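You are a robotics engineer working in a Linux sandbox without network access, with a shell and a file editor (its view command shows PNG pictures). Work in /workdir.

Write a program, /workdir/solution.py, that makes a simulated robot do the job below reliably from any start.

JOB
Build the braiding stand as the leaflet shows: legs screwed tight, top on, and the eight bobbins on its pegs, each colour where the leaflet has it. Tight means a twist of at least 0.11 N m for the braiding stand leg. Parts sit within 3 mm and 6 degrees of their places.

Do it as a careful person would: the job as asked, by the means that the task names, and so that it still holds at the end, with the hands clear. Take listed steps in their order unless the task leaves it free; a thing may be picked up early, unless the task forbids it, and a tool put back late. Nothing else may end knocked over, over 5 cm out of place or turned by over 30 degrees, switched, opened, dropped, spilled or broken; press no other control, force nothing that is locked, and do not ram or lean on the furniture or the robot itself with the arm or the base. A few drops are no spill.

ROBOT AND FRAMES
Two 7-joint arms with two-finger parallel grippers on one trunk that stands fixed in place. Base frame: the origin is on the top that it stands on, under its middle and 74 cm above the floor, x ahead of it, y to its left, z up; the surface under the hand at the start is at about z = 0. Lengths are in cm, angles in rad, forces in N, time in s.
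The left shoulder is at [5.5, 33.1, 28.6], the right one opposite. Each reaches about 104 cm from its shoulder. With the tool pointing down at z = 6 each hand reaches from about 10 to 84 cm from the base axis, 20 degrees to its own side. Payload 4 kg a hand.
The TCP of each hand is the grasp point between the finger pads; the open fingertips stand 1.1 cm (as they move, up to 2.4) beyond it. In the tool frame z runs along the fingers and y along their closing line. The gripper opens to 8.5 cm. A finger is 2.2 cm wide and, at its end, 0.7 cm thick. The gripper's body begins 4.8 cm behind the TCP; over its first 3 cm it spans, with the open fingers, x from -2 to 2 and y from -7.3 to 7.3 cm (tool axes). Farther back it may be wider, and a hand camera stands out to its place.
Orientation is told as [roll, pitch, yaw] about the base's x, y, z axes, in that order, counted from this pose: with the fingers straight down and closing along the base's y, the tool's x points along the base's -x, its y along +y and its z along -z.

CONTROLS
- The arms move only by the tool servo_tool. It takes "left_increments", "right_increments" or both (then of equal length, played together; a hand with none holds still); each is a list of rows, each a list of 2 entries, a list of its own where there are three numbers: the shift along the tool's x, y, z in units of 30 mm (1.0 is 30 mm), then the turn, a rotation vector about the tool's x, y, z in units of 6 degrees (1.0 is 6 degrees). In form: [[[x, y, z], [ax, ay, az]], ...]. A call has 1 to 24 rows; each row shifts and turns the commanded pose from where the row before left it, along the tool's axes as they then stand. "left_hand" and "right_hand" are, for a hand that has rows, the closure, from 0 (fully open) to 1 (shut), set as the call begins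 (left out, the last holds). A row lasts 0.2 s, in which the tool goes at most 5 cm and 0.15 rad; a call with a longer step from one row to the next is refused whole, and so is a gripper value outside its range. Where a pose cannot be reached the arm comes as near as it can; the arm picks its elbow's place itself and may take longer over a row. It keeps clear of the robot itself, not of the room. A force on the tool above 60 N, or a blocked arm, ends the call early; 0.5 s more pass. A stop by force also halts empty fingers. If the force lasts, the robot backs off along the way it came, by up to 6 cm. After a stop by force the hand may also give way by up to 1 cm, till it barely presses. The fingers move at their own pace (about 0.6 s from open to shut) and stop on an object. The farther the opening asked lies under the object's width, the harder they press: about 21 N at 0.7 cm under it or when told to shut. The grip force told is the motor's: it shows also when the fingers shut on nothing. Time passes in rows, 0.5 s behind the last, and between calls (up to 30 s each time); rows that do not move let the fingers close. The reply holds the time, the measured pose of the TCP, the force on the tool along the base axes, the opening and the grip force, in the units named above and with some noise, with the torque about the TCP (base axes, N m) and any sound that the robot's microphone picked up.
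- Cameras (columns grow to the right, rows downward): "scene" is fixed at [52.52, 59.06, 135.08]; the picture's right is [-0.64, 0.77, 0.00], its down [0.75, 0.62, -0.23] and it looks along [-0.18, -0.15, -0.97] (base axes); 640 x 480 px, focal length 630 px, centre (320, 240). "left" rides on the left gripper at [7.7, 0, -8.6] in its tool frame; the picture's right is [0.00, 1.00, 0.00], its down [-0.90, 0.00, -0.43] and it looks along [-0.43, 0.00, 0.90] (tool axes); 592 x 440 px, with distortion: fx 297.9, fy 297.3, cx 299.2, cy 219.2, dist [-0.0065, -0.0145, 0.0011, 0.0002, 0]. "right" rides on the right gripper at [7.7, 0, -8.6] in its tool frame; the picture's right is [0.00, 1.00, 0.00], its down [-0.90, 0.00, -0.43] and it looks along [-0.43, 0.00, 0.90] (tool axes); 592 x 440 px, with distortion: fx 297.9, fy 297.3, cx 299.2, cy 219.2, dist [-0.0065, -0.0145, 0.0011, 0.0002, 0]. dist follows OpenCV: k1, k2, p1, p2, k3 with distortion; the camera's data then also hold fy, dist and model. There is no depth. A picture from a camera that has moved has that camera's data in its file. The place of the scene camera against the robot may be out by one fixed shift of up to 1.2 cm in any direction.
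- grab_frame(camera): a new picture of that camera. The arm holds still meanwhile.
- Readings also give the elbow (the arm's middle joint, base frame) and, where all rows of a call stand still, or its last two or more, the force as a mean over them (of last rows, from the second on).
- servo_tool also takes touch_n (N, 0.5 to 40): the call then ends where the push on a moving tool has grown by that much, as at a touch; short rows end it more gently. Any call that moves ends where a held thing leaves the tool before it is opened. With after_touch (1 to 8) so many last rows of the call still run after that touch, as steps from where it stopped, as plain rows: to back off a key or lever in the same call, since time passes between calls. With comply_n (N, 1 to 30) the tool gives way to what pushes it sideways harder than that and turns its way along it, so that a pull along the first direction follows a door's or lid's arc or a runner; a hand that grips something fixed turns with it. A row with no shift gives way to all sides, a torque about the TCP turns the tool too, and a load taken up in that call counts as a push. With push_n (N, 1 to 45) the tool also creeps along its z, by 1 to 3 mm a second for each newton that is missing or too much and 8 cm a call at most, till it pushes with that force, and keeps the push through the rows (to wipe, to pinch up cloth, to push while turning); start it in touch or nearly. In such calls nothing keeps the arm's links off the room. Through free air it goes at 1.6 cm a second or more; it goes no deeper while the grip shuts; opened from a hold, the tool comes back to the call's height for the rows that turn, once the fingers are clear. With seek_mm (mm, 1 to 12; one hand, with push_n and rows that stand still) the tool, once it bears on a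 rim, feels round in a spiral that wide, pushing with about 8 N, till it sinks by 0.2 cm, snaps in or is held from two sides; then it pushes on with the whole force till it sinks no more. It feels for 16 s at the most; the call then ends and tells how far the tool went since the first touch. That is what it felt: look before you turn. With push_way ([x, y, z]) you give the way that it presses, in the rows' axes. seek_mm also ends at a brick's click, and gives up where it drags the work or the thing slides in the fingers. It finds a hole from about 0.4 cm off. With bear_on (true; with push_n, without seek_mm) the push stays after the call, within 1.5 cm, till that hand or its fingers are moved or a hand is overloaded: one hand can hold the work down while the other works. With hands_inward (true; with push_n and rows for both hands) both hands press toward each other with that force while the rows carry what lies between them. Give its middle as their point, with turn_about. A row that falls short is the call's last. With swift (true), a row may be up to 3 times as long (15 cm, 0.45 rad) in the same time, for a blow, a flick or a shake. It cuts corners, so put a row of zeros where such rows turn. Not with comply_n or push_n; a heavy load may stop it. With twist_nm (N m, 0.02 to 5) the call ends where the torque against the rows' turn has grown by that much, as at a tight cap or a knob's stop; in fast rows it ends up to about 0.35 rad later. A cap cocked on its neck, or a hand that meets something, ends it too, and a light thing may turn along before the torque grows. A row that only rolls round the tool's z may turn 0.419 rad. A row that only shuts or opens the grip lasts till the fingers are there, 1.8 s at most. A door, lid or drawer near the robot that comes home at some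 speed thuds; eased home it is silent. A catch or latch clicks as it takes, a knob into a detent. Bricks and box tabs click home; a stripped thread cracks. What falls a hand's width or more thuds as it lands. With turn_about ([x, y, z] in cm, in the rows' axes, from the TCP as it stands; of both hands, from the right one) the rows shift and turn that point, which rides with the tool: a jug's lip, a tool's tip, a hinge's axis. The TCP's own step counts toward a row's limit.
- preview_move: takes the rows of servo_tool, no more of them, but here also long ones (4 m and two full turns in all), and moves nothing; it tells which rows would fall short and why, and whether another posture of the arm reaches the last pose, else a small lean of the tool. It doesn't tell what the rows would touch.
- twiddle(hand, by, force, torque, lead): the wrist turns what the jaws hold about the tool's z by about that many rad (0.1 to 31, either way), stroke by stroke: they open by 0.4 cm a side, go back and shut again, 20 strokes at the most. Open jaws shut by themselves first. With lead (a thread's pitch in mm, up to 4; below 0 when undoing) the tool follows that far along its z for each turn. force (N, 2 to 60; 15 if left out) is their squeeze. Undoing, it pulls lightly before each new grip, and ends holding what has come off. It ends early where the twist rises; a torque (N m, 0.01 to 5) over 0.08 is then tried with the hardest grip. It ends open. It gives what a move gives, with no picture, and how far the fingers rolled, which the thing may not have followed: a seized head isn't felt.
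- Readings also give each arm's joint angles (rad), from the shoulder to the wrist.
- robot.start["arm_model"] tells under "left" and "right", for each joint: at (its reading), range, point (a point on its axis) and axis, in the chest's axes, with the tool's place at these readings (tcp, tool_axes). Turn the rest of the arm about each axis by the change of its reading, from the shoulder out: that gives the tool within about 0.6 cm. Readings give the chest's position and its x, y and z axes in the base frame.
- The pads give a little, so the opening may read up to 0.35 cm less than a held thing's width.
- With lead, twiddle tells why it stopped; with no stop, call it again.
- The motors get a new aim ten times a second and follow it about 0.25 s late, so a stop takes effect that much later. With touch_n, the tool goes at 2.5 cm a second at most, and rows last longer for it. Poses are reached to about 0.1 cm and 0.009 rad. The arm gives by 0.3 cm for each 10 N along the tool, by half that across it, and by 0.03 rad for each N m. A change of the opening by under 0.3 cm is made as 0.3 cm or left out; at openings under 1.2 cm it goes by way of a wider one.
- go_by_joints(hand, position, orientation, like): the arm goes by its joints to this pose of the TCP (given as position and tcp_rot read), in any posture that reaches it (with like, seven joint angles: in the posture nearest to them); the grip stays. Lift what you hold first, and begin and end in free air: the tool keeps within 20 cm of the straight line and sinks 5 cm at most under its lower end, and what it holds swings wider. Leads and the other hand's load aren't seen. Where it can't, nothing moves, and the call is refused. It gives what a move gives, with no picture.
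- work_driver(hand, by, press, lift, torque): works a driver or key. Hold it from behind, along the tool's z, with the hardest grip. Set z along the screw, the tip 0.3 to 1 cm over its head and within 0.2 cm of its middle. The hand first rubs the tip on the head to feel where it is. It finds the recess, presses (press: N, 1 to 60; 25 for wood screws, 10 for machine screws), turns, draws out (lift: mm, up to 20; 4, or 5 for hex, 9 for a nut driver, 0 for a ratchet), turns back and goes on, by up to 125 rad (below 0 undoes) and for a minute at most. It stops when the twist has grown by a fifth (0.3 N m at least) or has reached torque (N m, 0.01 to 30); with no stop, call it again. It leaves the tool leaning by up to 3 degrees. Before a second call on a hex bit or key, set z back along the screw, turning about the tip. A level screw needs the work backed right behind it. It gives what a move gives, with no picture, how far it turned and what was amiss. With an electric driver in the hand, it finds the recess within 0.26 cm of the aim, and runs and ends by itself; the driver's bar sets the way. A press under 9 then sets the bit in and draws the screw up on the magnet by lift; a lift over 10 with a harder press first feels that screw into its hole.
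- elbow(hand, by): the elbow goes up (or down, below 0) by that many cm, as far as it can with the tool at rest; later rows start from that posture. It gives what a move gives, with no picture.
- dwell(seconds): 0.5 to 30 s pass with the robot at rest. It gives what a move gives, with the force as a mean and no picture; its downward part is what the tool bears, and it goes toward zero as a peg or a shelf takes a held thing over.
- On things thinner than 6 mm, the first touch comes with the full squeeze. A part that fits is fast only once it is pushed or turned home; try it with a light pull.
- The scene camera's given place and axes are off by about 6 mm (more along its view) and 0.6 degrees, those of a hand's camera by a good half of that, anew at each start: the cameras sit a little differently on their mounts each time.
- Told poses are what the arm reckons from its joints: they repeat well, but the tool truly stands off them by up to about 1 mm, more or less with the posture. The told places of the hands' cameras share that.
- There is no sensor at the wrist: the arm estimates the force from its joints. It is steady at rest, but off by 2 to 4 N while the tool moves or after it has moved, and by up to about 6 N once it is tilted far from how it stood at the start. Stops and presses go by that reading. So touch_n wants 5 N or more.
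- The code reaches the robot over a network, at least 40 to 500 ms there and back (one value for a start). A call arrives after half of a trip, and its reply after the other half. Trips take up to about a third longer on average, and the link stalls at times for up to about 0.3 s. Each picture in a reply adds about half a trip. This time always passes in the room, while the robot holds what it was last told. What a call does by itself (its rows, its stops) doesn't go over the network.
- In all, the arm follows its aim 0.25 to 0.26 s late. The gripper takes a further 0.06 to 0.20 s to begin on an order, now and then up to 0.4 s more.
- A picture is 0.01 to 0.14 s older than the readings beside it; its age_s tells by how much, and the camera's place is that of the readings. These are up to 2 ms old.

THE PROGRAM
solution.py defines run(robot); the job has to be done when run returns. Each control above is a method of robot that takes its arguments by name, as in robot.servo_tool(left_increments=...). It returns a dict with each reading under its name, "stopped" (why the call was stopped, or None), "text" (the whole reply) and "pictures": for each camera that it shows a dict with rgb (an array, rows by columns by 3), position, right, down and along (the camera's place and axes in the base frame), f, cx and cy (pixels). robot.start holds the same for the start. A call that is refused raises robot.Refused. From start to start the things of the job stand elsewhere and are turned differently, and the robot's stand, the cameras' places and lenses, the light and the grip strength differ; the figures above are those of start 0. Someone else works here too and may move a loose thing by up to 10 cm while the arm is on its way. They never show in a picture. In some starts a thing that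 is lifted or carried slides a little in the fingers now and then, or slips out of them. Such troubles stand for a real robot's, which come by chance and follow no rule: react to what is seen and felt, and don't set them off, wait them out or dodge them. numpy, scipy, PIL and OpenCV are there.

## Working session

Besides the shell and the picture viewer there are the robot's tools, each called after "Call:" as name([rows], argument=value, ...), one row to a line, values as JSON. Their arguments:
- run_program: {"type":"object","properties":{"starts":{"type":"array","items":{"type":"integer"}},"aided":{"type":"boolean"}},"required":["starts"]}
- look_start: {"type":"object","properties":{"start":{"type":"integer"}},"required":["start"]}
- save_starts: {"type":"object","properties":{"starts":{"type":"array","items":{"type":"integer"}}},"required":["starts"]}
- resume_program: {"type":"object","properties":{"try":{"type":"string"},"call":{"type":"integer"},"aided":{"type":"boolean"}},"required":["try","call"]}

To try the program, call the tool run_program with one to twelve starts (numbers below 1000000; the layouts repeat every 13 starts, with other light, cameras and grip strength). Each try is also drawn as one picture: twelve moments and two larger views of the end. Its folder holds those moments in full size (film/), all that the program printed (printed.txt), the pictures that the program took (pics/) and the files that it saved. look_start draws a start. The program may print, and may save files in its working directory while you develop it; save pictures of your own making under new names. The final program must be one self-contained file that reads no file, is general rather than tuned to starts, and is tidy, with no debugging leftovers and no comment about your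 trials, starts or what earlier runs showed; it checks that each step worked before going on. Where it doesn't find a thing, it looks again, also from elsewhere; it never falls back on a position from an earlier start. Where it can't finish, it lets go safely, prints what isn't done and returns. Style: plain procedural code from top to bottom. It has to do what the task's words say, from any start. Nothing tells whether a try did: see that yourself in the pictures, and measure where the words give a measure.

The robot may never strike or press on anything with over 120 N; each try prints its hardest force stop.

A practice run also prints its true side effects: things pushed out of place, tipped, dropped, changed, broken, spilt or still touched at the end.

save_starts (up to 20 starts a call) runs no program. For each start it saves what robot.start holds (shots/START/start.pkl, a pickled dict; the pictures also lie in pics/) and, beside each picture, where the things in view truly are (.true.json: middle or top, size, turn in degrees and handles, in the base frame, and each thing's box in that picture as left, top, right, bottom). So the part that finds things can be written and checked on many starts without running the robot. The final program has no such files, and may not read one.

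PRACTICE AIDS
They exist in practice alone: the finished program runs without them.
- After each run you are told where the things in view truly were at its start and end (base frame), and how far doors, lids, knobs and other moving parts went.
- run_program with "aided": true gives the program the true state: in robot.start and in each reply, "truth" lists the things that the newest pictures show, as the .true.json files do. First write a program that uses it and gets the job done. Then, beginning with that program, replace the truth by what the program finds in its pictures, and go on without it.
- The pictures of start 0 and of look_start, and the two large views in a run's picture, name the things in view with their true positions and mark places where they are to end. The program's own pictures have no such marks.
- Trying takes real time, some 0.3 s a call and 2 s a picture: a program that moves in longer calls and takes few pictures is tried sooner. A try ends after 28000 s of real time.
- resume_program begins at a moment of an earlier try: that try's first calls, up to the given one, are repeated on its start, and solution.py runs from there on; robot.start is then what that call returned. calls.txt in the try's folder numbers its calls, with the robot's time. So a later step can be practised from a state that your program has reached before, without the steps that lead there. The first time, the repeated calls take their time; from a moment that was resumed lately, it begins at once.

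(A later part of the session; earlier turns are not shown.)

```bash
cd /workdir; cat src/a_head.py src/b_plan.py src/c_move.py
```

```text
"""Build the braiding stand: four legs, eight bobbins, then the top.

The left arm does the work and finds everything with its own camera.
Lengths are in cm, angles in rad, all in the base frame unless said otherwise.

A "stance" is a tool pose with a level closing line: (x, y, z, azimuth, tilt).
The azimuth is the side that the camera is on; a negative tilt lifts that side.
A "post" is an upright cylinder: (x, y, radius, bottom, top). A "ball" is (x, y, z, radius).
A "thing" is a loose part with its colour and its pose (place and axes).
"""
from types import SimpleNamespace

import cv2
import numpy as np
from scipy.sparse import csr_matrix
from scipy.sparse.csgraph import dijkstra
from scipy.spatial.transform import Rotation

UP = np.array([0.0, 0.0, 1.0])
UPRIGHT = np.eye(3)

# The kit.
FOOT_R, FOOT_H = 11.8, 2.2
LEG_CIRCLE, PEG_CIRCLE = 5.2, 9.21
PEG_R, PEG_TOP = 0.38, 4.6
LEG_BODY, STUD, TENON = 18.0, 1.1, 1.6
PITCH, THREAD = 0.125, 0.375
SEAT = FOOT_H + LEG_BODY
RACK_H, RACK_SHOULDER, TRAY_FLOOR = 4.4, 19.9, 0.4
QUARTERS = [(np.cos(angle), np.sin(angle)) for angle in np.radians(np.arange(45, 360, 90))]
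EIGHTHS = [(np.cos(angle), np.sin(angle)) for angle in np.radians(np.arange(22.5, 360, 45))]

# The parts. A leg is measured from the shoulder under its tenon, the other parts from their undersides.
#   radius, low, high: its size          width, opening, lift: how it is gripped and lifted clear
#   seats: its places on the foot        within: how near to its seat it has to sit
#   shape: its edges, as posts           core: points that show its colour       balls: the room that it takes up
#   footing, toppled, play, sitting: how far it may shift and turn from where it is thought to be,
#   when it stands loose, leans or lies, is in the fingers or is on its seat
LEG = SimpleNamespace(
    name="leg", radius=1.1, low=-LEG_BODY - STUD, high=TENON, width=2.2, opening=4.4, lift=7.5, within=0.25,
    seats=np.array([(LEG_CIRCLE * x, LEG_CIRCLE * y, SEAT) for x, y in QUARTERS]),
    shape=np.array([(0, 0, 1.09, -17.9, -0.1), (0, 0, 0.5, 0, 1.39), (0, 0, 0.32, 1.6, 1.6)]),
    core=np.array([(0, 0, z) for z in np.linspace(-17, 1, 10)]),
    balls=np.array([(0, 0, z, 1.2) for z in np.linspace(-17.9, 0.5, 14)]),
    footing=(0.3, 0.3, 0.1, 0.01, 0.01, 0), toppled=(0.4, 0.4, 0.2, 0.08, 0.08, 0.08),
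    play=(0.2, 0.2, 0.3, 0.01, 0.01, 0), sitting=(0.02, 0.02, 0.5, 0, 0, 0))
BOBBIN = SimpleNamespace(
    name="bobbin", radius=1.8, low=0, high=3.4, width=3.6, opening=4.8, lift=5, within=0.35,
    seats=np.array([(PEG_CIRCLE * x, PEG_CIRCLE * y, FOOT_H) for x, y in EIGHTHS]),
    shape=np.array([(0, 0, 1.8, 2.95, 3.15), (0, 0, 1.6, 0.5, 2.9), (0, 0, 1.8, 0.25, 0.45)]
                   + [(0, 0, radius, 3.37, 3.37) for radius in (1.38, 0.65, 0.4)]),
    core=np.array([(x, y, z) for x, y in QUARTERS for z in (1.2, 2.2, 3.3)]),
    balls=np.array([(0, 0, 1.2, 1.9), (0, 0, 2.2, 1.9)]),
    footing=(0.3, 0.3, 0.2, 0, 0, 0), toppled=(0.4, 0.4, 0.05, 0, 0, 0.08),
    play=(0.2, 0.2, 0.3, 0.02, 0.02, 0), sitting=(0.1, 0.1, 0.3, 0, 0, 0))
TOP = SimpleNamespace(
    name="top", radius=7.8, low=0, high=1.6, width=5.9, opening=7.2, lift=5, within=0.3,
    seats=np.array([(0, 0, SEAT)]),
    shape=np.array([(0, 0, 7.78, 0.3, 1.45), (0, 0, 2.57, 1.58, 1.58)]
                   + [(LEG_CIRCLE * x, LEG_CIRCLE * y, 0.53, 1.58, 1.58) for x, y in QUARTERS]),
    core=np.array([(r * x, r * y, 1.6) for x, y in EIGHTHS for r in (3.4, 7)]),
    balls=np.array([(r * np.cos(a), r * np.sin(a), 0.8, 1.6) for r in (3, 6.6) for a in np.arange(0, 6.2, 0.39)]),
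    footing=(0.5, 0.5, 0, 0, 0, 0.05), toppled=(0.4, 0.4, 0.2, 0.08, 0.08, 0.08),
    play=(0.3, 0.3, 0.3, 0.02, 0.02, 0.02), sitting=(0.1, 0.1, 0.3, 0.02, 0.02, 0.02))

# The work: the order of inserts and pegs, the twist for the legs (N m), and how often a step is tried.
HOLE_ORDER, PEG_ORDER = (1, 0, 2, 3), (4, 3, 2, 1, 0, 7, 6, 5)
TWIST = 0.15
TRIES = 9

# The arm.
UPPER_ARM, FOREARM, WRIST = 42.1, 31.4, 30.95
FULL_OPENING = 8.5
DOWN_POSE = np.diag([-1.0, 1.0, -1.0])
STILL = [[0, 0, 0], [0, 0, 0]]
ALL_ROUND = np.radians(np.arange(0, 360, 4))

# The grips: how far under its shoulder a leg is held, a bobbin's place between the pads and the height
# at which it is held, and the distance from the top's middle and the height at which the top is held.
LEG_GRIP = 1.4
PINCH, BOBBIN_GRIP = (0, 0, 1.6), 2.1
BOBBIN_TILTS = np.radians([-64, -58, -52, -46, -40, -34, -28])
TOP_GRIP, TOP_GRIP_Z = 4.73, 2.07

# Where the hand looks from: (bearing from the shoulder in degrees, distance, height), and stances for the leaflet.
LOOKOUTS = [(10, 25, 32), (-45, 25, 36), (-78, 23, 36), (62, 28, 32),
            (-22, 33, 33), (40, 36, 32), (85, 32, 30), (-62, 34, 37)]
READING_STANCES = [(14, 53, 23, 0.15, 0.75), (17, 48, 26, 0.0, 0.7), (14, 58, 22, 0.45, 0.8)]

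# The pictures: each colour's range of hue and its least saturation, and the contrast of a faint edge.
HUES = {"wood": (11, 40, 0.16), "yellow": (41, 68, 0.3), "green": (90, 160, 0.22),
        "blue": (205, 250, 0.3), "red": (-22, 10, 0.3)}
FAINT = 0.12
# How the leaflet's printed colours differ from the brown that they stand on.
INKS = {"yellow": (0.35, 0.46, -0.81), "blue": (-0.65, -0.1, 0.75),
        "red": (0.78, -0.6, -0.18), "green": (-0.76, 0.64, 0.12)}
# The part of the table that is searched.
CELL = 0.25
TABLE = np.dstack(np.meshgrid(np.arange(-4, 50, CELL), np.arange(-22, 82, CELL), 0.0, indexing="ij"))


class Trouble(Exception):
    """A step did not work."""
# ---------------------------------------------------------------- geometry

def wrap(angle, period=2 * np.pi):
    return (angle + period / 2) % period - period / 2


def heading(angle):
    angle = np.asarray(angle, float)
    return np.stack([np.cos(angle), np.sin(angle), 0 * angle], -1)


def turn(vector):
    return Rotation.from_rotvec(vector).as_matrix()


def turn_between(a, b):
    """The rotation vector that takes axes a to axes b, in a's frame."""
    return Rotation.from_matrix(a.T @ b).as_rotvec()


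def axes_of(stance):
    stance = np.asarray(stance, float)
    side, tilt = heading(stance[..., 3]), stance[..., 4, None]
    x = side * np.cos(tilt) - UP * np.sin(tilt)
    z = -side * np.sin(tilt) - UP * np.cos(tilt)
    return np.stack([x, np.cross(z, x), z], -1)


def stances_at(points, azimuths, tilts, offset=(0, 0, 0)):
    """The stances that put the tool-frame point `offset` on one of the points, with each azimuth and tilt."""
    stances = np.array([(*point, azimuth, tilt) for point in np.atleast_2d(points)
                        for tilt in np.atleast_1d(tilts) for azimuth in np.atleast_1d(azimuths)], float)
    stances[:, :3] -= axes_of(stances) @ offset
    return stances


def raised(stance, by):
    return stance + [0, 0, by, 0, 0]


def bearing_of(way):
    return np.arctan2(way[..., 1], way[..., 0])


def patch(centre, radius, step):
    """A level grid of places within `radius` of the centre."""
    steps = np.arange(-int(radius / step), int(radius / step) + 1) * step
    return centre + np.array([(x, y, 0) for x in steps for y in steps if np.hypot(x, y) <= radius])


# ---------------------------------------------------------------- what is where

def supposing(state, **changes):
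    """A copy of the job or of a thing, with these changes."""
    return SimpleNamespace(**{**vars(state), **changes})


def loose(job, part):
    return [thing for thing in job.loose if thing.part is part]


def without(job, thing):
    return supposing(job, loose=[other for other in job.loose if other is not thing])


def stands(thing):
    return thing.axes[2, 2] > 0.995


def middle(thing):
    return thing.place + (thing.part.low + thing.part.high) / 2 * thing.axes[:, 2]


def turned_over(thing):
    return supposing(thing, place=2 * middle(thing) - thing.place, axes=thing.axes * [1, -1, -1])


def balls_of(thing):
    balls = thing.part.balls
    return np.column_stack([thing.place + balls[:, :3] @ thing.axes.T, balls[:, 3]])


def posts_of(thing):
    x, y, z = thing.place
    if stands(thing):
        return [(x, y, thing.part.radius, z + thing.part.low, z + thing.part.high)]
    return [(x, y, radius, z - radius, z + radius) for x, y, z, radius in balls_of(thing)]


def seats(job, part):
    """The places of a part on the foot."""
    return job.foot.place + part.seats @ job.foot.axes.T


def built_in(job):
    """The parts that sit on their seats, as things."""
    return [SimpleNamespace(part=part, place=place, axes=job.foot.axes) for part in (LEG, BOBBIN, TOP)
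            for k, place in enumerate(seats(job, part)) if (part.name, k) in job.built]


def obstacles(job):
    """Everything known to stand on the table, as posts."""
    x, y, z = job.shoulder
    posts = [(x, y, 5.7, 0, 75), (x, y, 7.3, z - 7, z + 9), (-2, 0, 7.5, 0, 100)]
    if job.foot:
        posts.append((*job.foot.place[:2], FOOT_R, 0, FOOT_H))
        posts += [(x, y, PEG_R, z, PEG_TOP) for k, (x, y, z) in enumerate(seats(job, BOBBIN))
                  if ("bobbin", k) not in job.built]
        posts += [post for thing in built_in(job) for post in posts_of(thing)]
    posts += [(x, y, 3.7, 0, RACK_H) for x, y, _ in job.rack]
    return np.array(posts + [post for thing in job.loose for post in posts_of(thing)])


# ---------------------------------------------------------------- planning

def joints_for(job, stances, flipped):
    """Joint angles of the left arm, elbow up and wrist plain or flipped, and the slack to their limits."""
    stances = np.atleast_2d(stances)
    axes = axes_of(stances)
    wrist = stances[:, :3] - WRIST * axes[:, :, 2] - job.shoulder
    bearing = bearing_of(wrist)
    span = np.linalg.norm(wrist, axis=1)
    bend = np.arccos(np.clip((span ** 2 - UPPER_ARM ** 2 - FOREARM ** 2) / (2 * UPPER_ARM * FOREARM), -1, 1))
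    lean = np.arccos(wrist[:, 2] / span) - np.arctan2(FOREARM * np.sin(bend), UPPER_ARM + FOREARM * np.cos(bend))
    forearm = Rotation.from_euler("ZY", np.stack([bearing, lean + bend], 1)).as_matrix()
    hand = forearm.transpose(0, 2, 1) @ axes
    sign = -1 if flipped else 1
    twist = np.arctan2(sign * hand[:, 1, 2], sign * hand[:, 0, 2])
    flex = np.arccos(np.clip(hand[:, 2, 2], -1, 1))
    roll = np.arctan2(-sign * hand[:, 2, 1], sign * hand[:, 2, 0])
    slack = np.min([2.49 - bend, bend - 0.3, 1.97 - flex, flex - 0.2, 2.9 - abs(twist), 2.9 - abs(roll),
                    2.4 - abs(bearing), (np.hypot(wrist[:, 0], wrist[:, 1]) - 11) / 20], axis=0)
    return np.stack([-bearing, lean, 0 * lean, bend, twist, sign * flex, roll], 1), slack


def unwound(stance, joints):
    """The same stance, with the whole turns of its azimuth as the arm makes them at these joint angles."""
    near = joints[2] - joints[0] - joints[4] - joints[6]
    return np.array([*stance[:3], near + wrap(stance[3] - near), stance[4]])


def fingertip(opening):
    return np.interp(opening, [3.5, 5, 6.5, 8.5], [2.4, 2.25, 1.9, 1.1])


def hand_balls(opening):
    """The hand as balls in the tool frame."""
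    half, tip = opening / 2, fingertip(opening)
    elbow = np.array([np.interp(opening, [0, 3.5, 8.5], [5.1, 5.8, 6.1]), np.interp(opening, [0, 3.5, 8.5], [-6.4, -7, -8.5])])
    balls = [(5, 0, -11.3, 1), (5.9, 0, -15, 2.3), (0, 0, -31, 5.5)] + [(0, 0, z, 3.9) for z in np.arange(-12.5, -28, -3)]
    for s in (-1, 1):
        for x in (-0.7, 0.7):
            balls += [(x, s * (half + 0.35), tip - z, 0.4) for z in (0.4, 1.4)]
            balls += [(x, s * (half + 0.9), tip - z, 0.45) for z in (1.0, 1.8, 2.6, 3.4)]
        balls += [(0, s * (half + 0.75), tip - z, 0.6) for z in (1.2, 2.4)]
        for y, z in np.linspace([half + 1.7, tip - 4.7], elbow, 5):
            balls.append((0, s * y, z, 1.2 if z > -4 else 0.95))
        for y, z in np.linspace([half + 1.0, tip - 4.5], [1.3, -7.6], 4):
            balls += [(x, s * y, z, 0.8) for x in (-1.2, 1.2)]
        balls += [(0, s * 3.8, -8.2, 1.6), (0, s, -6.6, 1.9), (0, s * 2, -8.6, 2), (s * 2.2, 0, -11.2, 1.8),
                  (-4.3, s * 0.8, -9, 1.5), (-4.3, s * 0.8, -11, 1.5), (8, s * 0.7, -9.6, 1.9), (5.9, s * 2.4, -15, 2.3)]
    return np.array(balls)


def clearance(stances, balls, posts):
    """The narrowest gap between the balls and the posts, the table or the leaflet behind the arm."""
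    stances = np.atleast_2d(stances)
    at = (stances[:, None, :3] + balls[:, :3] @ axes_of(stances).transpose(0, 2, 1)).astype(np.float32)
    gap = np.minimum(at[..., 2], 0.94 * at[..., 0] + 0.33 * np.minimum(at[..., 2], 34))
    for x, y, radius, bottom, top in posts.astype(np.float32):
        out = np.hypot(at[..., 0] - x, at[..., 1] - y) - radius
        over = np.maximum(at[..., 2] - top, bottom - at[..., 2])
        gap = np.minimum(gap, np.minimum(np.maximum(out, over), 0) + np.hypot(out.clip(0), over.clip(0)))
    return (gap - balls[:, 3]).min(1)


def distance(a, b):
    return np.linalg.norm((a - b) * [1, 1, 1, 12, 20], axis=-1)


def find_route(job, start, goal, balls):
    """The shortest chain of stances from start to goal that keeps clear and in reach."""
    posts = obstacles(job)
    ends = np.array([start, goal])
    end_gap, end_slack = clearance(ends, balls, posts), joints_for(job, ends, job.flipped)[1]

    def good(stances):
        away = distance(stances[:, None], ends)
        gap = np.minimum(1.4, np.where(away < 3, end_gap, end_gap.clip(0) + 0.1 * (away - 3)).min(1) - 0.2)
        slack = np.minimum(0, (end_slack - 0.02 + 0.004 * away).min(1))
        return (clearance(stances, balls, posts) >= gap) & (joints_for(job, stances, job.flipped)[1] >= slack)

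    def open_way(a, b):
        stances = np.linspace(a, b, int(distance(a, b) / 1.2) + 3)
        return abs(np.diff(joints_for(job, stances, job.flipped)[0], axis=0)).max() < 0.6 and good(stances).all()

    if open_way(start, goal):
        return [start, goal]
    random = np.random.default_rng(len(posts))
    back = axes_of(ends)[:, :, 2]
    near = [end + [*(way * [-b, -b, 0] + UP * u), 0, 0] for end, way in zip(ends, back)
            for b in (0, 3, 6, 10) for u in (0, 3, 7, 12, 18) if b or u]
    for count, spread in ((300, 1.0), (700, 1.3), (1100, 1.8)):
        share = random.random((12 * count, 1)) * 1.2 - 0.1
        mixed = start + share.clip(0, 1) * (goal - start)
        mixed[::2, :3] += WRIST * (axes_of(mixed)[:, :, 2] - back[0] - share * (back[1] - back[0]))[::2]
        mixed += random.normal(size=mixed.shape) * [7, 7, 0, 0.3, 0.1] * spread * random.random(share.shape) ** 0.5
        mixed[:, 2] += 16 * spread * random.random(len(mixed)) ** 3
        nodes = np.vstack([near, mixed[joints_for(job, mixed, job.flipped)[1] > 0][:4 * count]])
        nodes = np.vstack([ends, nodes[good(nodes)][:count]])
        length = distance(nodes[:, None], nodes)
        cost = length * (1 + length / 12) * (1 + (nodes[:, None, 2] + nodes[:, 2]) / 40) * (length < 16)
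        tried = set()
        for _ in range(count):
            before = dijkstra(csr_matrix(cost), indices=1, return_predecessors=True)[1]
            if before[0] < 0:
                break
            chain = [0]
            while chain[-1] != 1:
                chain.append(before[chain[-1]])
            steps = set(zip(chain, chain[1:]))
            blocked = [(a, b) for a, b in steps - tried if not open_way(nodes[a], nodes[b])]
            tried |= steps
            for a, b in blocked:
                cost[a, b] = cost[b, a] = 0
            if not blocked:
                route = [0]
                while route[-1] < len(chain) - 1:
                    route.append(next(k for k in range(len(chain) - 1, route[-1], -1)
                                      if k == route[-1] + 1 or open_way(nodes[chain[route[-1]]], nodes[chain[k]])))
                return [nodes[chain[k]] for k in route]
    raise Trouble("there is no clear way for the hand")


def room_at(job, stances, opening, lift, flipped):
    """The room that the hand has at each stance and up to `lift` above it, less where the arm can hardly reach."""
    slack = np.min([joints_for(job, raised(stances, by), flipped)[1] for by in (0, lift)], axis=0)
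    room, near = np.full(len(stances), -5.0), slack > -0.03
    if near.any():
        balls, posts = hand_balls(opening), obstacles(job)
        gaps = [clearance(raised(stances[near], by), balls, posts) for by in (0, lift / 2, lift)]
        room[near] = np.min([*gaps, 0.3 + np.maximum(15 * slack[near].clip(max=0), -1) + 5 * slack[near]], axis=0)
    return room


def needs_flip(job, stances, flipped):
    """Whether the wrist has to be flipped or wound back on the way to each stance."""
    twist = joints_for(job, stances, flipped)[0][:, 4]
    return (flipped != job.flipped) | (flipped & (twist * job.reading["left_joint angles"][4] < 0))


def choose(job, stances, part, bonus, flip_cost=0.0, postures=(False, True)):
    """The best of these stances for the hand: its score (-99 if none has room), itself and the wrist's posture.

    Several lists of stances stand for moves, from the first list through the others."""
    moves, options = stances.reshape(-1, *stances.shape[-2:]), []
    for flipped in postures:
        room = np.min([room_at(job, some, part.opening, part.lift, flipped) for some in moves], axis=0)
        twists = np.array([joints_for(job, some, flipped)[0][:, [4, 6]] for some in moves])
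        scores = room.clip(max=0.8) + bonus - flip_cost * needs_flip(job, moves[0], flipped)
        scores[(room < -0.15) | (np.ptp(twists, axis=0).max(1) > 2)] = -99
        options.append((scores.max(), moves[0, scores.argmax()], flipped))
    print("choose", [(round(o[0], 2), o[1].round(2).tolist(), o[2]) for o in options])  # dev
    return max(options, key=lambda option: option[0])


def gate(job, flipped):
    """A stance high in front of the arm, where the wrist is nearly straight and can be flipped."""
    return stances_at(job.shoulder + [29, 3, 25], 0.1, -1.38 if flipped else -0.52, (0, 0, -WRIST))[0]
# ---------------------------------------------------------------- moving

def tool_pose(job, hand="left"):
    reading = job.reading
    axes = Rotation.from_euler("xyz", reading[hand + "_tcp_rot"]).as_matrix() @ DOWN_POSE
    return np.array(reading[hand + "_position"], float), axes


def stance_now(job):
    place, axes = tool_pose(job)
    azimuth = np.arctan2(axes[0, 1], -axes[1, 1])
    tilt = np.arctan2(-axes[:, 2] @ heading(azimuth), -axes[2, 2])
    return unwound([*place, azimuth, tilt], job.reading["left_joint angles"])


def way_to(job, stance):
    """A stance as the goal of a move, in the wrist's present posture."""
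    return unwound(stance, joints_for(job, stance, job.flipped)[0][0])


def pose_of(stance):
    return np.array(stance[:3], float), axes_of(stance)


def rows_through(poses):
    return [[(a.T @ (q - p) / 3).tolist(), (turn_between(a, b) / np.radians(6)).tolist()]
            for (p, a), (q, b) in zip(poses, poses[1:])]


def send(job, rows, hand="left", **options):
    """Play the rows; tell whether they ran to their end."""
    for first in range(0, len(rows), 24):
        job.reading = job.robot.servo_tool(**{hand + "_increments": rows[first:first + 24]}, **options)
        if job.reading["stopped"] or "out of reach" in job.reading["text"]:
            return False
    return True


def glide(job, place, axes, step=2.5, rest=0, hand="left", **options):
    """Go straight to a pose."""
    start, start_axes = tool_pose(job, hand)
    vector = turn_between(start_axes, axes)
    count = int(max(np.linalg.norm(place - start) / step, np.linalg.norm(vector) / 0.13)) + 1
    poses = [(start + t * (place - start), start_axes @ turn(t * vector)) for t in np.linspace(0, 1, count + 1)]
    return send(job, rows_through(poses) + [STILL] * rest, hand, **options)


def settle(job, place, axes, points=((0, 0, 0),), within=0.06):
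    """Nudge the tool until these tool-frame points are where the pose puts them, unless it bears on something."""
    for _ in range(3):
        now, now_axes = tool_pose(job)
        off = np.linalg.norm(now - place + np.array(points) @ (now_axes - axes).T, axis=1).max()
        if off < within or job.reading["left_contact_force"][2] > 9:
            return
        glide(job, place, axes, step=1.0, rest=1)


def set_opening(job, opening):
    send(job, [STILL], left_hand=float(np.clip(1 - opening / FULL_OPENING, 0, 1)))


def load(job):
    """The held thing in the base frame."""
    place, axes = tool_pose(job)
    return supposing(job.held, place=place + axes @ job.held.place, axes=axes @ job.held.axes)


def in_hand(job, thing):
    """A thing in the tool frame."""
    place, axes = tool_pose(job)
    return supposing(thing, place=axes.T @ (thing.place - place), axes=axes.T @ thing.axes)


def hand_and_load(job):
    balls = hand_balls(job.reading["left_opening"])
    return np.vstack([balls, balls_of(job.held)]) if job.held else balls


def shift(job, way, step=1.5, **options):
    """Move the tool straight without turning it."""
    place, axes = tool_pose(job)
    return glide(job, place + way, axes, step, **options)


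def keep_elbow_up(job):
    """Lift the elbow if it has drifted down to one side, where the plans do not expect the arm."""
    lean = joints_for(job, stance_now(job), job.flipped)[0][0, 1]
    sag = job.shoulder[2] + UPPER_ARM * np.cos(lean) - job.reading["left_elbow"][2]
    if sag > 2:
        print("elbow", round(sag, 1), job.reading["left_position"], job.reading["left_joint angles"])  # dev
        job.reading = job.robot.elbow(hand="left", by=sag + 1)
        print("elbow after", job.reading["left_position"], job.reading["left_joint angles"], job.reading["stopped"])  # dev


def follow(job, route):
    """Move along a route, the slower the less room there is."""
    balls, posts = hand_and_load(job), obstacles(job)
    poses = [tool_pose(job)]
    for a, b in zip(route, route[1:]):
        stances = np.linspace(a, b, int(distance(a, b) / 0.8) + 2)
        step = np.clip(1.2 * clearance(stances, balls, posts), 1.0, 3.0 if job.held else 4.2)
        change = abs(stances[1] - stances[0])
        rows = np.maximum(np.linalg.norm(change[:3]) / step, np.hypot(*change[3:]) / (0.11 if job.held else 0.135))
        clock = np.cumsum(rows) - rows[0]
        shares = np.interp(np.linspace(0, clock[-1], int(clock[-1]) + 2), clock, np.linspace(0, 1, len(clock)))
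        poses += [pose_of(a + share * (b - a)) for share in [*shares[1:], 1]]
    for first in range(0, len(poses) - 1, 14):
        if not send(job, rows_through(poses[first:first + 15])):
            return False
        keep_elbow_up(job)
    return True


def go_by_joints(job, stance, flipped):
    angles = Rotation.from_matrix(axes_of(stance) @ DOWN_POSE).as_euler("xyz")
    job.reading = job.robot.go_by_joints(hand="left", position=stance[:3].tolist(), orientation=angles.tolist(),
                                         like=joints_for(job, stance, flipped)[0][0].tolist())
    job.flipped = flipped


def go_round(job, goal):
    if not follow(job, find_route(job, stance_now(job), way_to(job, goal), hand_and_load(job))):
        raise Trouble("the arm stopped on its way: " + str(job.reading["stopped"] or "out of reach"))


def travel(job, goal, flipped=False):
    """Bring the hand to a stance by a clear way, flipping the wrist where needed."""
    if needs_flip(job, goal, flipped)[0]:
        go_round(job, gate(job, job.flipped))
        go_by_joints(job, gate(job, flipped), flipped)
    go_round(job, goal)
```

```bash
cd /workdir; cat src/d_see.py src/e_find.py
```

```text
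# ---------------------------------------------------------------- seeing

def look(job):
    """Take a picture with the left hand's camera and prepare its colours and edges."""
    picture = job.robot.grab_frame(camera="left")["pictures"]["left"]
    rgb = cv2.GaussianBlur(picture["rgb"].astype(np.float32), (0, 0), 0.7) + 1
    if job.grey is None:
        job.grey = np.median((rgb / rgb.mean(2, keepdims=True))[:260].reshape(-1, 3), axis=0)
    rgb /= job.grey * np.percentile(rgb[:260], 70)
    hue, saturation, value = cv2.split(cv2.cvtColor(rgb, cv2.COLOR_RGB2HSV))
    colours = {name: (((hue - low) % 360 < high - low) & (saturation > least) & (value > 0.16)).astype(np.float32)
               for name, (low, high, least) in HUES.items()}
    tone = np.log(rgb + 0.15)
    tone = 2 * tone - 1.3 * tone.mean(2, keepdims=True)
    across, down = cv2.Sobel(tone, -1, 1, 0) / 4, cv2.Sobel(tone, -1, 0, 1) / 4
    edges = np.dstack([(across ** 2 - down ** 2).sum(2), 2 * (across * down).sum(2)])
    edges /= (across ** 2 + down ** 2).sum(2, keepdims=True) + FAINT ** 2
    view = SimpleNamespace(picture=picture, colours=colours, value=value, tone=tone, edges=edges)
    aim(view, job.mount)
    place, axes = tool_pose(job)
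    half, tip = job.reading["left_opening"] / 2, fingertip(job.reading["left_opening"])
    hand = ((value < 0.5) & (saturation < 0.3)).astype(np.uint8)
    hand[:int(project(view, place + 2.6 * axes[:, 2] + 1.1 * axes[:, 0])[1])] = 0
    for side in (-1, 1):
        pad = [(x, side * (half + y), tip - z) for x in (-1.1, 1.1) for y in (0.1, 0.8) for z in (0, 3.8)]
        cv2.fillConvexPoly(hand, cv2.convexHull(project(view, place + pad @ axes.T).astype(np.int32)), 1)
    hand[[0, -1]] = hand[:, [0, -1]] = 1
    view.open = 1 - cv2.dilate(cv2.morphologyEx(hand, cv2.MORPH_CLOSE, np.ones((7, 7))), np.ones((5, 5))).astype(np.float32)
    return view


def aim(view, mount):
    """Set the view's place and axes: as told, put right by the error of the camera's mount."""
    told = np.array([view.picture[name] for name in ("right", "down", "along")]).T
    view.place, view.axes = view.picture["position"] + told @ mount[:3], told @ turn(mount[3:])


def project(view, points):
    lens, seen = view.picture, (points - view.place) @ view.axes
    x, y = (seen[..., k] / seen[..., 2].clip(0.5) for k in (0, 1))
    k1, k2, p1, p2, k3 = lens["dist"]
    r2 = (x * x + y * y).clip(0, 2)
    gain = 1 + r2 * (k1 + r2 * (k2 + r2 * k3))
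    pixels = np.stack([lens["f"] * (x * gain + 2 * p1 * x * y + p2 * (r2 + 2 * x * x)) + lens["cx"],
                       lens["fy"] * (y * gain + 2 * p2 * x * y + p1 * (r2 + 2 * y * y)) + lens["cy"]], -1)
    return np.where(seen[..., 2:] > 0.5, pixels, -999)


def sample(image, pixels):
    flat = np.resize(pixels.astype(np.float32), (pixels.size // 2000 + 1, 1000, 2))
    values = cv2.remap(image, flat, None, cv2.INTER_LINEAR).reshape(-1, *image.shape[2:])
    return values[:pixels.size // 2].reshape(*pixels.shape[:-1], *image.shape[2:])


def hidden(points, eye, posts):
    """Which points lie behind a post, as seen from the eye."""
    x, y, z = np.ascontiguousarray(points.reshape(-1, 3).T, np.float32)
    dx, dy, dz = np.ascontiguousarray((eye - points).reshape(-1, 3).T + 1e-5, np.float32)
    level, behind = dx * dx + dy * dy + 1e-12, np.zeros(len(x), bool)
    passing = x * dy - y * dx
    for post_x, post_y, radius, bottom, top in np.array(posts, np.float32):
        if top - bottom > 0.1:
            k = np.flatnonzero((post_x * dy - post_y * dx - passing) ** 2 < radius ** 2 * level)
            off_x, off_y = post_x - x[k], post_y - y[k]
            ends = (bottom + 0.03 - z[k]) / dz[k], (top - 0.03 - z[k]) / dz[k]
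            first, last = np.minimum(*ends).clip(0, 1), np.maximum(*ends).clip(0, 1)
            nearest = ((off_x * dx[k] + off_y * dy[k]) / level[k]).clip(first, last)
            behind[k] |= (last > first) & (np.hypot(nearest * dx[k] - off_x, nearest * dy[k] - off_y) < radius - 0.02)
    return behind.reshape(points.shape[:-1])


def outline(view, shape, places, axes, posts):
    """Points on the edges of a shape at each of its poses, their pixels, their normals and how much each counts."""
    eye = ((view.place - places)[:, None] @ axes)
    points, steps = [], []
    for x, y, radius, bottom, top in shape:
        round_about = heading(np.linspace(0, 2 * np.pi, int(14 + 9 * radius), endpoint=False))
        for z in {bottom, top}:
            points.append(0 * eye + [x, y, z] + radius * round_about)
            steps.append(0 * eye + np.cross(UP, round_about) * 2 * np.pi * radius / len(round_about))
        if top - bottom > 1:
            heights, step = np.linspace(bottom + 0.2, top - 0.2, int(4 + 1.5 * (top - bottom)), retstep=True)
            toward = np.arctan2(eye[..., 1] - y, eye[..., 0] - x)
            aside = np.arccos(radius / np.hypot(eye[..., 0] - x, eye[..., 1] - y).clip(radius))
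            for side in (-1, 1):
                points.append([x, y, 0] + radius * heading(toward + side * aside) + heights[:, None] * UP)
                steps.append(0 * points[-1] + step * UP * (aside[..., None] > 0))
    points, steps = np.concatenate(points, 1), np.concatenate(steps, 1)
    counts = ~hidden(points, eye, shape)
    points, steps = places[:, None] + points @ axes.transpose(0, 2, 1), steps @ axes.transpose(0, 2, 1)
    pixels = project(view, points)
    along = (project(view, points + 0.01 * steps) - pixels) * 100
    length = np.linalg.norm(along, axis=-1) + 1e-9
    counts = counts * ~hidden(points, view.place, posts) * (sample(view.open, pixels) > 0.99) * (length / 3).clip(0, 1)
    return points, pixels, along[..., ::-1] * [1, -1] / length[..., None], counts


def match(views, shape, places, axes, posts, blur):
    """How well the edges in the views bear out each pose, from about 0 to 1."""
    axes = np.broadcast_to(axes, (len(places), 3, 3))
    score, total = 0, 8
    for view in views:
        _, pixels, normals, counts = outline(view, shape, places, axes, posts)
        edges = sample(cv2.GaussianBlur(view.edges, (0, 0), blur), pixels)
        x, y = normals[..., 0], normals[..., 1]
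        score, total = score + (counts * (edges[..., 0] * (x * x - y * y) + edges[..., 1] * 2 * x * y)).sum(1), total + counts.sum(1)
    return score / total


def fit(job, views, shape, place, axes, spread, posts, reaches=(6, 3, 2), with_mount=False):
    """Draw a shape onto the edges in the views; `spread` tells how far it may shift and turn.

    Gives the pose, the share of its edges that were found, and how many edge points were in sight."""
    scale = np.array([*spread, *with_mount * np.array([0.4, 0.4, 0.4, 0.008, 0.008, 0.008])])
    gone = np.zeros(12)
    for reach in reaches:
        offsets, parts = np.arange(-reach - 1.5, reach + 1.6, 0.5), []
        for view in views:
            points, pixels, normals, counts = (a[0] for a in outline(view, shape, place[None], axes[None], posts))
            points, pixels, normals, counts = (a[counts > 0] for a in (points, pixels, normals, counts))
            tones = sample(view.tone, pixels[:, None] + offsets[:, None] * normals[:, None])
            seen = (points - view.place) @ view.axes
            slope = np.column_stack([normals, -(normals * seen[:, :2]).sum(1) / seen[:, 2]]) * view.picture["f"] / seen[:, 2:]
            turned = slope @ view.axes.T
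            parts.append((np.linalg.norm(tones[:, 4:] - tones[:, :-4], axis=2), counts,
                          np.hstack([turned, np.cross(points - place, turned), -slope, -np.cross(seen, slope)]) * scale))
        steps, counts, slopes = (np.concatenate(a) for a in zip(*parts))
        before, peak, after = steps[:, :-2], steps[:, 1:-1], steps[:, 2:]
        strength = (peak > before) * (peak >= after) * peak ** 2 / (peak ** 2 + FAINT ** 2)
        at = offsets[3:-3] + 0.25 * ((after - before) / (2 * peak - before - after).clip(1e-6)).clip(-1, 1)
        change = np.zeros(12)
        for width in np.geomspace(reach / 2, max(reach / 6, 0.6), 7):
            pull = strength * np.exp(-0.5 * ((at - (slopes @ change)[:, None]) / width) ** 2)
            weight = counts / (pull.sum(1) + 0.3)
            change = np.linalg.solve((slopes.T * weight * pull.sum(1)) @ slopes + 2 * np.eye(12),
                                     slopes.T @ (weight * (pull * at).sum(1)) - 2 * gone)
        gone += change
        place, axes = place + (change * scale)[:3], turn((change * scale)[3:6]) @ axes
        if with_mount:
            job.mount = job.mount + (change * scale)[6:]
            for view in views:
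                aim(view, job.mount)
    found = (strength * (abs(at - (slopes @ change)[:, None]) < 1)).max(1)
    return SimpleNamespace(place=place, axes=axes, found=counts @ found / (counts.sum() + 1), sight=counts.sum())

# ---------------------------------------------------------------- finding

def share(views, colour, points, posts):
    """How often the views show this colour at these points, and how often they show the points at all."""
    hits, sight = 0, 0
    for view in views:
        pixels = project(view, points)
        seen = sample(view.open, pixels) * ~hidden(points, view.place, posts)
        hits, sight = hits + seen * sample(view.colours[colour], pixels), sight + seen
    return hits / (sight + 1e-6), sight


def tint(views, thing, places, axes, posts):
    """The share of a thing's core that shows its colour, for each of these poses."""
    shown, sight = share(views, thing.colour, places[:, None] + thing.part.core @ axes.transpose(0, 2, 1), posts)
    return ((shown * sight).sum(1) + 1) / (sight.sum(1) + 2)


def band(image, inner, outer):
    """The mean of a map of the table over a ring round each place."""
    steps = np.arange(-int(outer / CELL), int(outer / CELL) + 1) * CELL
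    kernel = (np.hypot(steps, steps[:, None]) >= inner) & (np.hypot(steps, steps[:, None]) <= outer)
    return cv2.filter2D(image.astype(np.float32), -1, kernel / kernel.sum(), borderType=cv2.BORDER_CONSTANT)


def peaks(score, least, apart, count):
    """The table's best places by this score, the best first."""
    score, places = score.copy(), []
    while len(places) < count and score.max() > least:
        places.append(TABLE[np.unravel_index(score.argmax(), score.shape)].copy())
        score[np.linalg.norm(TABLE - places[-1], axis=2) < apart] = least
    return places


def bare(posts):
    """A map of where none of the posts stands on the table."""
    return np.all([np.hypot(TABLE[..., 0] - x, TABLE[..., 1] - y) > radius for x, y, radius, _, _ in posts], axis=0)


def best_views(views, point, posts):
    """The three views that show a place best."""
    def worth(view):
        return share([view], "wood", patch(point, 3, 1), posts)[1].mean() / np.linalg.norm(view.place - point)

    return sorted(views, key=worth)[-3:]


def spin(views, shape, place, axes, turns, posts):
    """The axes, turned about their own z by at most `turns`, that fit the views best."""
    options = axes @ turn(np.arange(-turns, turns + 0.01, 0.035)[:, None] * UP)
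    return options[match(views, shape, np.tile(place, (len(options), 1)), options, posts, 1.5).argmax()]


def foot_shape(job):
    """The foot with all that is on it."""
    shape = [(0, 0, FOOT_R, 0.1, FOOT_H - 0.1)]
    shape += [(x, y, radius, FOOT_H, FOOT_H) for k, (x, y, _) in enumerate(LEG.seats) for radius in (0.45, 0.79)
              if ("leg", k) not in job.built]
    shape += [(x, y, PEG_R, z, PEG_TOP - 0.15) for k, (x, y, z) in enumerate(BOBBIN.seats)
              if ("bobbin", k) not in job.built]
    shape += [post + [x, y, 0, z, z] for part in (LEG, BOBBIN, TOP) for k, (x, y, z) in enumerate(part.seats)
              for post in part.shape[:4] if (part.name, k) in job.built]
    return np.array(shape)


def fit_foot(job, views, foot, turns, reach, least):
    """The foot near this pose, or None if less than the share `least` of its edges shows."""
    shape, doubt = foot_shape(job), 0.0 if job.mount.any() else 1.0
    posts = [*obstacles(supposing(job, foot=None)), *(posts_of(load(job)) if job.held else [])]
    rim = fit(job, views, shape[:1], foot.place, UPRIGHT, (1, 1, doubt, 0, 0, 0),
              [*posts, *obstacles(supposing(job, foot=foot))[4:]], (reach, reach / 2))
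    axes = spin(views, shape[1:], rim.place, foot.axes, turns, posts)
    foot = fit(job, views, shape, rim.place, axes, (0.5, 0.5, doubt, 0, 0, 0.05), posts, (5, 3, 2))
    print("foot", round(foot.found, 2), round(foot.sight), round(rim.found, 2), foot.place.round(2), round(np.degrees(bearing_of(foot.axes[:, 0])), 1))  # dev
    return supposing(foot, place=foot.place * [1, 1, 0]) if foot.found > least and foot.sight > 60 else None


def find_foot(job, views):
    """Search the whole table for the foot."""
    wood = share(views, "wood", TABLE + FOOT_H * UP, obstacles(job)[:3])[0]
    axes = job.foot.axes if job.foot else UPRIGHT
    for place in peaks(band(wood, 0, FOOT_R - 0.5) - band(wood, FOOT_R + 0.6, FOOT_R + 2), 0.25, 2, 4):
        foot = fit_foot(job, views, SimpleNamespace(place=place, axes=axes), np.pi / 4, 14, 0.42)
        if foot:
            return foot
    return None


def calibrate(job, views):
    """Work out how the camera truly sits on the hand from views of the foot from several sides."""
    job.foot = fit(job, views, foot_shape(job), job.foot.place, job.foot.axes, (1, 1, 0, 0, 0, 0.1),
                   obstacles(supposing(job, foot=None)), (14, 10, 6, 4, 3, 2, 2), with_mount=True)
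    print("calibrate", round(job.foot.found, 2), job.mount.round(3))  # dev
    if job.foot.found < 0.45:
        job.mount = np.zeros(6)
        raise Trouble("the views of the foot do not agree")


def resting_poses(part, middles, floors, leans, sides):
    """The poses in which a part rests on one of the floors, leaning by these angles (degrees) to so many sides."""
    axes = turn([np.radians(lean) * heading(2 * np.pi * k / sides) for lean in leans for k in range(sides if lean else 1)])
    rise = abs(axes[:, 2, 2]).clip(0, 1)
    heights = np.array(floors)[:, None] + (part.high - part.low) / 2 * rise + part.radius * np.sqrt(1 - rise ** 2)
    places = (middles * [1, 1, 0])[:, None, None] + heights[..., None] * UP - (part.low + part.high) / 2 * axes[:, :, 2]
    return places.reshape(-1, 3), np.broadcast_to(axes, (*places.shape, 3)).reshape(-1, 3, 3)


def slide(views, leg, posts):
    """A leg's pose, slid along its axis or turned end for end, at which its ends show most plainly."""
    options = []
    for way in [leg] if leg.axes[2, 2] > 0.5 else [leg, turned_over(leg)]:
        places = way.place + np.arange(-6.6, 6.7, 0.2)[:, None] * way.axes[:, 2]
        edges = match(views, LEG.shape, places, way.axes, posts, 1.2)
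        tenon, stud = (share(views, "wood", places + along * way.axes[:, 2], posts)[0] for along in (0.8, LEG.low + 0.5))
        scores = 3 * edges[3:-3] - edges[:-6] - edges[6:] + 0.15 * (tenon - stud)[3:-3] * (leg.axes[2, 2] < 0.5)
        options.append((scores.max(), places[3 + scores.argmax()], way.axes))
    return max(options, key=lambda option: option[0])[1:]


def fit_thing(job, views, thing, places, axes, posts, starts=1, blur=1.2):
    """The thing as it fits the views best, starting from the likeliest of these poses; `found` tells how well."""
    part, axes = thing.part, np.broadcast_to(axes, (len(places), 3, 3))
    tints = tint(views, thing, places, axes, posts)
    likely = np.argsort(-tints)[:1200]
    scores = match(views, part.shape, places[likely], axes[likely], posts, blur) + 0.3 * tints[likely]
    fits = []
    for _ in range(starts):
        best = likely[scores.argmax()]
        seen = supposing(thing, place=places[best], axes=axes[best])
        spread = part.footing if seen.axes[2, 2] > 0.999 else part.toppled
        if part is TOP:
            seen = fit(job, views, part.shape[:2], seen.place, seen.axes, spread, posts, (12, 6, 3))
            seen.axes = spin(views, part.shape[2:], seen.place, seen.axes, np.pi / 4, posts)
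        elif part is LEG and len(views) > 1:
            seen = supposing(thing, **vars(fit(job, views, part.shape, seen.place, seen.axes, spread, posts, (3.3 * blur, 3))))
            seen.place, seen.axes = slide(views, seen, posts)
        seen = supposing(thing, **vars(fit(job, views, part.shape, seen.place, seen.axes, spread, posts, (3.3 * blur, 3, 2))))
        seen.shown = tint(views, seen, seen.place[None], seen.axes[None], posts)[0]  # dev
        seen.found *= seen.sight > 30 and tint(views, seen, seen.place[None], seen.axes[None], posts)[0] > 0.48
        fits.append(seen)
        scores[axes[likely, :, 2] @ axes[best, :, 2] > 0.99] -= 1
    seen = max(fits, key=lambda seen: seen.found)
    print(part.name, thing.colour, [round(float(f.found), 2) for f in fits], "tint %.2f" % seen.shown, round(seen.sight), middle(seen).round(2), seen.axes[:, 2].round(2))  # dev
    return seen


def lacking(job, part, colour):
    """How many such parts are neither built in nor known to lie about."""
    built = [k for name, k in job.built if name == part.name and (part is not BOBBIN or job.plan[k] == colour)]
    about = [thing for thing in loose(job, part) if thing.colour == colour]
    return (2 if part is BOBBIN else len(part.seats)) - len(built) - len(about)


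def book(job, thing):
    """Note a thing that was found: as built in if it sits on a seat of its own, else as loose."""
    part = thing.part
    off = np.linalg.norm(seats(job, part) - thing.place, axis=1)
    seat = int(off.argmin())
    near = off[seat] < part.within + (THREAD if part is LEG else 0)
    if near and stands(thing) and (part is not BOBBIN or job.plan[seat] == thing.colour):
        job.built.add((part.name, seat))
    else:
        job.loose.append(thing)


def book_best(job, things, least):
    """Note the best of these fits, as many as are lacking, but none in the place of something else."""
    for thing in sorted(things, key=lambda thing: -thing.found):
        apart = all(np.linalg.norm(middle(thing) - middle(other)) > 2.1 for other in job.loose + built_in(job))
        if thing.found > least and apart and lacking(job, thing.part, thing.colour):
            book(job, thing)


def find_top(job, views):
    """Look for the top: flat or leaning on the table, or else on the legs."""
    top, posts = SimpleNamespace(part=TOP, colour="wood"), obstacles(job)
    wood = share(views, "wood", TABLE + 2.5 * UP, posts[:3])[0] * bare(posts)
    score = band(wood, 2.8, TOP.radius - 0.5) - band(wood, TOP.radius + 0.6, TOP.radius + 2) - band(wood, 0, 1) / 2
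    for centre, floors in [(centre, [0]) for centre in peaks(score, 0.15, 4, 3)] + [(job.foot.place, [SEAT, SEAT + TENON])]:
        if lacking(job, TOP, "wood"):
            poses = resting_poses(TOP, patch(centre, 3.5, 0.7), floors, (0, 9, 18, 27), 10)
            seen_best = best_views(views, centre + floors[0] * UP, posts)
            book_best(job, [fit_thing(job, seen_best, top, *poses, posts, 3, 2.5)], 0.45)


def find_standing_legs(job, views):
    """Look for legs that stand in the rack or in the foot."""
    leg, posts = SimpleNamespace(part=LEG, colour="wood"), obstacles(job)
    wood, sight = share(views, "wood", TABLE[::2, ::2, None] + np.arange(7, 20, 3)[:, None] * UP, posts[:3])
    solid = ((wood * sight).sum(2) > 0.85 * sight.sum(2)) & (sight.sum(2) > 3.5)
    solid = (cv2.resize(solid.astype(np.uint8), TABLE.shape[1::-1]) > 0) & bare(posts[:4])
    score = np.zeros(solid.shape)
    if solid.any():
        score[solid] = match(views, LEG.shape, TABLE[solid] + RACK_SHOULDER * UP, UPRIGHT, posts, 1.5)
    guesses = [place + RACK_SHOULDER * UP for place in peaks(score, 0.1, 2.5, 8)]
    guesses += [seat + THREAD * UP for k, seat in enumerate(seats(job, LEG)) if job.rack and ("leg", k) not in job.built]
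    for _ in range(lacking(job, LEG, "wood")):
        legs = [fit_thing(job, views, leg, patch(guess, 0.4, 0.12), UPRIGHT, obstacles(job)) for guess in guesses]
        best = max(legs, key=lambda leg: leg.found * min(leg.sight, 100), default=None)
        if best is None or best.found < 0.42:
            break
        book(job, best)
        guesses = [leg.place for leg in legs if np.linalg.norm((leg.place - best.place)[:2]) > 2 and leg.found > 0.25]


def find_stray_leg(job, views, height, leans, sides):
    """Look for a leg that leans or lies, with its middle at about this height."""
    leg, posts = SimpleNamespace(part=LEG, colour="wood"), obstacles(job)
    wood = share(views, "wood", TABLE + height * UP, posts)[0] * bare(posts[posts[:, 4] >= height] + [0, 0, 0.5, 0, 0])
    places = peaks(band(wood, 0, 0.8), 0.55, 1.4, 60)
    if places and lacking(job, LEG, "wood"):
        poses = resting_poses(LEG, np.vstack([patch(place, 0.6, 0.55) for place in places]), [0], leans, sides)
        book_best(job, [fit_thing(job, views, leg, *poses, posts, 3, 2.5)], 0.48)


def find_bobbins(job, views, colour, leans, step, least):
    """Look for bobbins on the tray, the table or the foot that lean by about these angles."""
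    bobbin, posts = SimpleNamespace(part=BOBBIN, colour=colour), obstacles(job)
    known = [(*middle(thing)[:2], 3, 0, 0) for thing in job.loose + built_in(job) if thing.part is BOBBIN]
    score = band(share(views, colour, TABLE + 2.8 * UP, posts)[0], 0, 1.8) * bare([*posts[:3], *known])
    fits = []
    for centre in peaks(score, 0.15, 3.2, 4):
        if sum(seen.found > 0.55 for seen in fits) < lacking(job, BOBBIN, colour):
            in_tray = not job.tray or np.linalg.norm((job.tray - centre)[:, :2], axis=1).min() < 5.3
            poses = resting_poses(BOBBIN, patch(centre, 1.6, step), (TRAY_FLOOR * in_tray, FOOT_H), leans, 16)
            fits.append(fit_thing(job, best_views(views, centre + 2 * UP, posts), bobbin, *poses, posts, len(leans), 1.6))
    book_best(job, fits, least)


def take_stock(job, views):
    """Find all that is still needed in these views; give the name of what is missing, or None."""
    groups = [views] if job.mount.any() else [[view] for view in views]
    foot = next(filter(None, (find_foot(job, group) for group in groups)), None)
    if foot is None:
        return "foot"
    job.foot = foot
    if not job.mount.any():
        calibrate(job, views)
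    job.loose = []
    if lacking(job, LEG, "wood"):
        find_standing_legs(job, views)
    racked = [leg.place for leg in loose(job, LEG) if leg.place[2] < RACK_SHOULDER + 1]
    if len(racked) == 4 or not job.rack:
        job.rack = racked
    find_top(job, views)
    for leans, step, least in (([0], 0.3, 0.52), ([0, 22, 70, 90], 0.4, 0.4)):
        for colour in INKS:
            if lacking(job, BOBBIN, colour):
                find_bobbins(job, views, colour, leans, step, least)
    if lacking(job, LEG, "wood"):
        find_stray_leg(job, views, 1.6, (78, 90, 102), 72)
        find_stray_leg(job, views, 11, (5, 10, 16), 16)
    kinds = [(LEG, "wood"), *((BOBBIN, colour) for colour in INKS), (TOP, "wood")]
    print("stock", sorted(job.built), [(t.part.name[0] + t.colour[0], middle(t).round(1).tolist(), round(float(t.axes[2, 2]), 2)) for t in job.loose])  # dev
    return next((part.name for part, colour in kinds if lacking(job, part, colour)), None)


def fit_load(job, view):
    """Measure how the held part lies in the fingers."""
    thing = load(job)
    side = heading(stance_now(job)[3])
    slides = np.array([out * side + up * UP for out in np.arange(-1.2, 1.3, 0.1) for up in np.arange(-2, 0.7, 0.2)])
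    scores = match([view], thing.part.shape, thing.place + slides, thing.axes, [], 1.5)
    start = thing.place + slides[(scores - 0.03 * np.linalg.norm(slides, axis=1)).argmax()]
    seen = fit(job, [view], thing.part.shape, start, thing.axes, thing.part.play, [], (10, 6, 3, 2))
    print("load", round(seen.found, 2), round(seen.sight), (seen.place - thing.place).round(2), np.degrees(seen.axes[:2, 2]).round(1))  # dev
    if seen.found < 0.45:
        raise Trouble(f"the {thing.part.name} is not in the fingers as it was")
    job.held = in_hand(job, supposing(thing, place=seen.place, axes=seen.axes))


def read_plan(view):
    """The colour of each peg, from the leaflet's round picture of the stand from above; None if it is not plain."""
    printed = cv2.morphologyEx(view.colours["wood"].astype(np.uint8), cv2.MORPH_OPEN, np.ones((3, 3)))
    contours = cv2.findContours(printed, cv2.RETR_EXTERNAL, cv2.CHAIN_APPROX_NONE)[0]
    for rim in [cv2.convexHull(contour)[:, 0] for contour in contours if len(contour) > 130]:
        if len(rim) < 12:
            continue
        centre, sizes, angle = cv2.fitEllipse(rim)
        squeeze = turn(np.radians(angle) * UP)[:2, :2] * np.array(sizes) / 2
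        if np.linalg.norm(np.linalg.solve(squeeze, (rim - centre).T), axis=0).std() > 0.03 or min(sizes) < 0.6 * max(sizes):
            continue
        right = np.linalg.solve(squeeze, view.axes[1, :2])
        angles = np.arctan2(right[1], right[0]) + np.pi / 2 - (np.arange(120).reshape(8, 15, 1) + 0.5) * np.pi / 60
        tones = sample(view.tone, centre + (np.linspace(0.66, 0.9, 8)[:, None] * heading(angles)[..., :2]) @ squeeze.T).reshape(8, -1, 3)
        tints = (tones - np.median(tones, axis=(0, 1))).mean(1)
        tints -= tints.mean(1, keepdims=True)
        likeness = tints @ np.array(list(INKS.values())).T / np.linalg.norm(tints, axis=1, keepdims=True)
        plan = [list(INKS)[k] for k in likeness.argmax(1)]
        if likeness.max(1).min() > 0.7 and all(plan.count(name) == 2 for name in INKS):
            return plan
    return None
```

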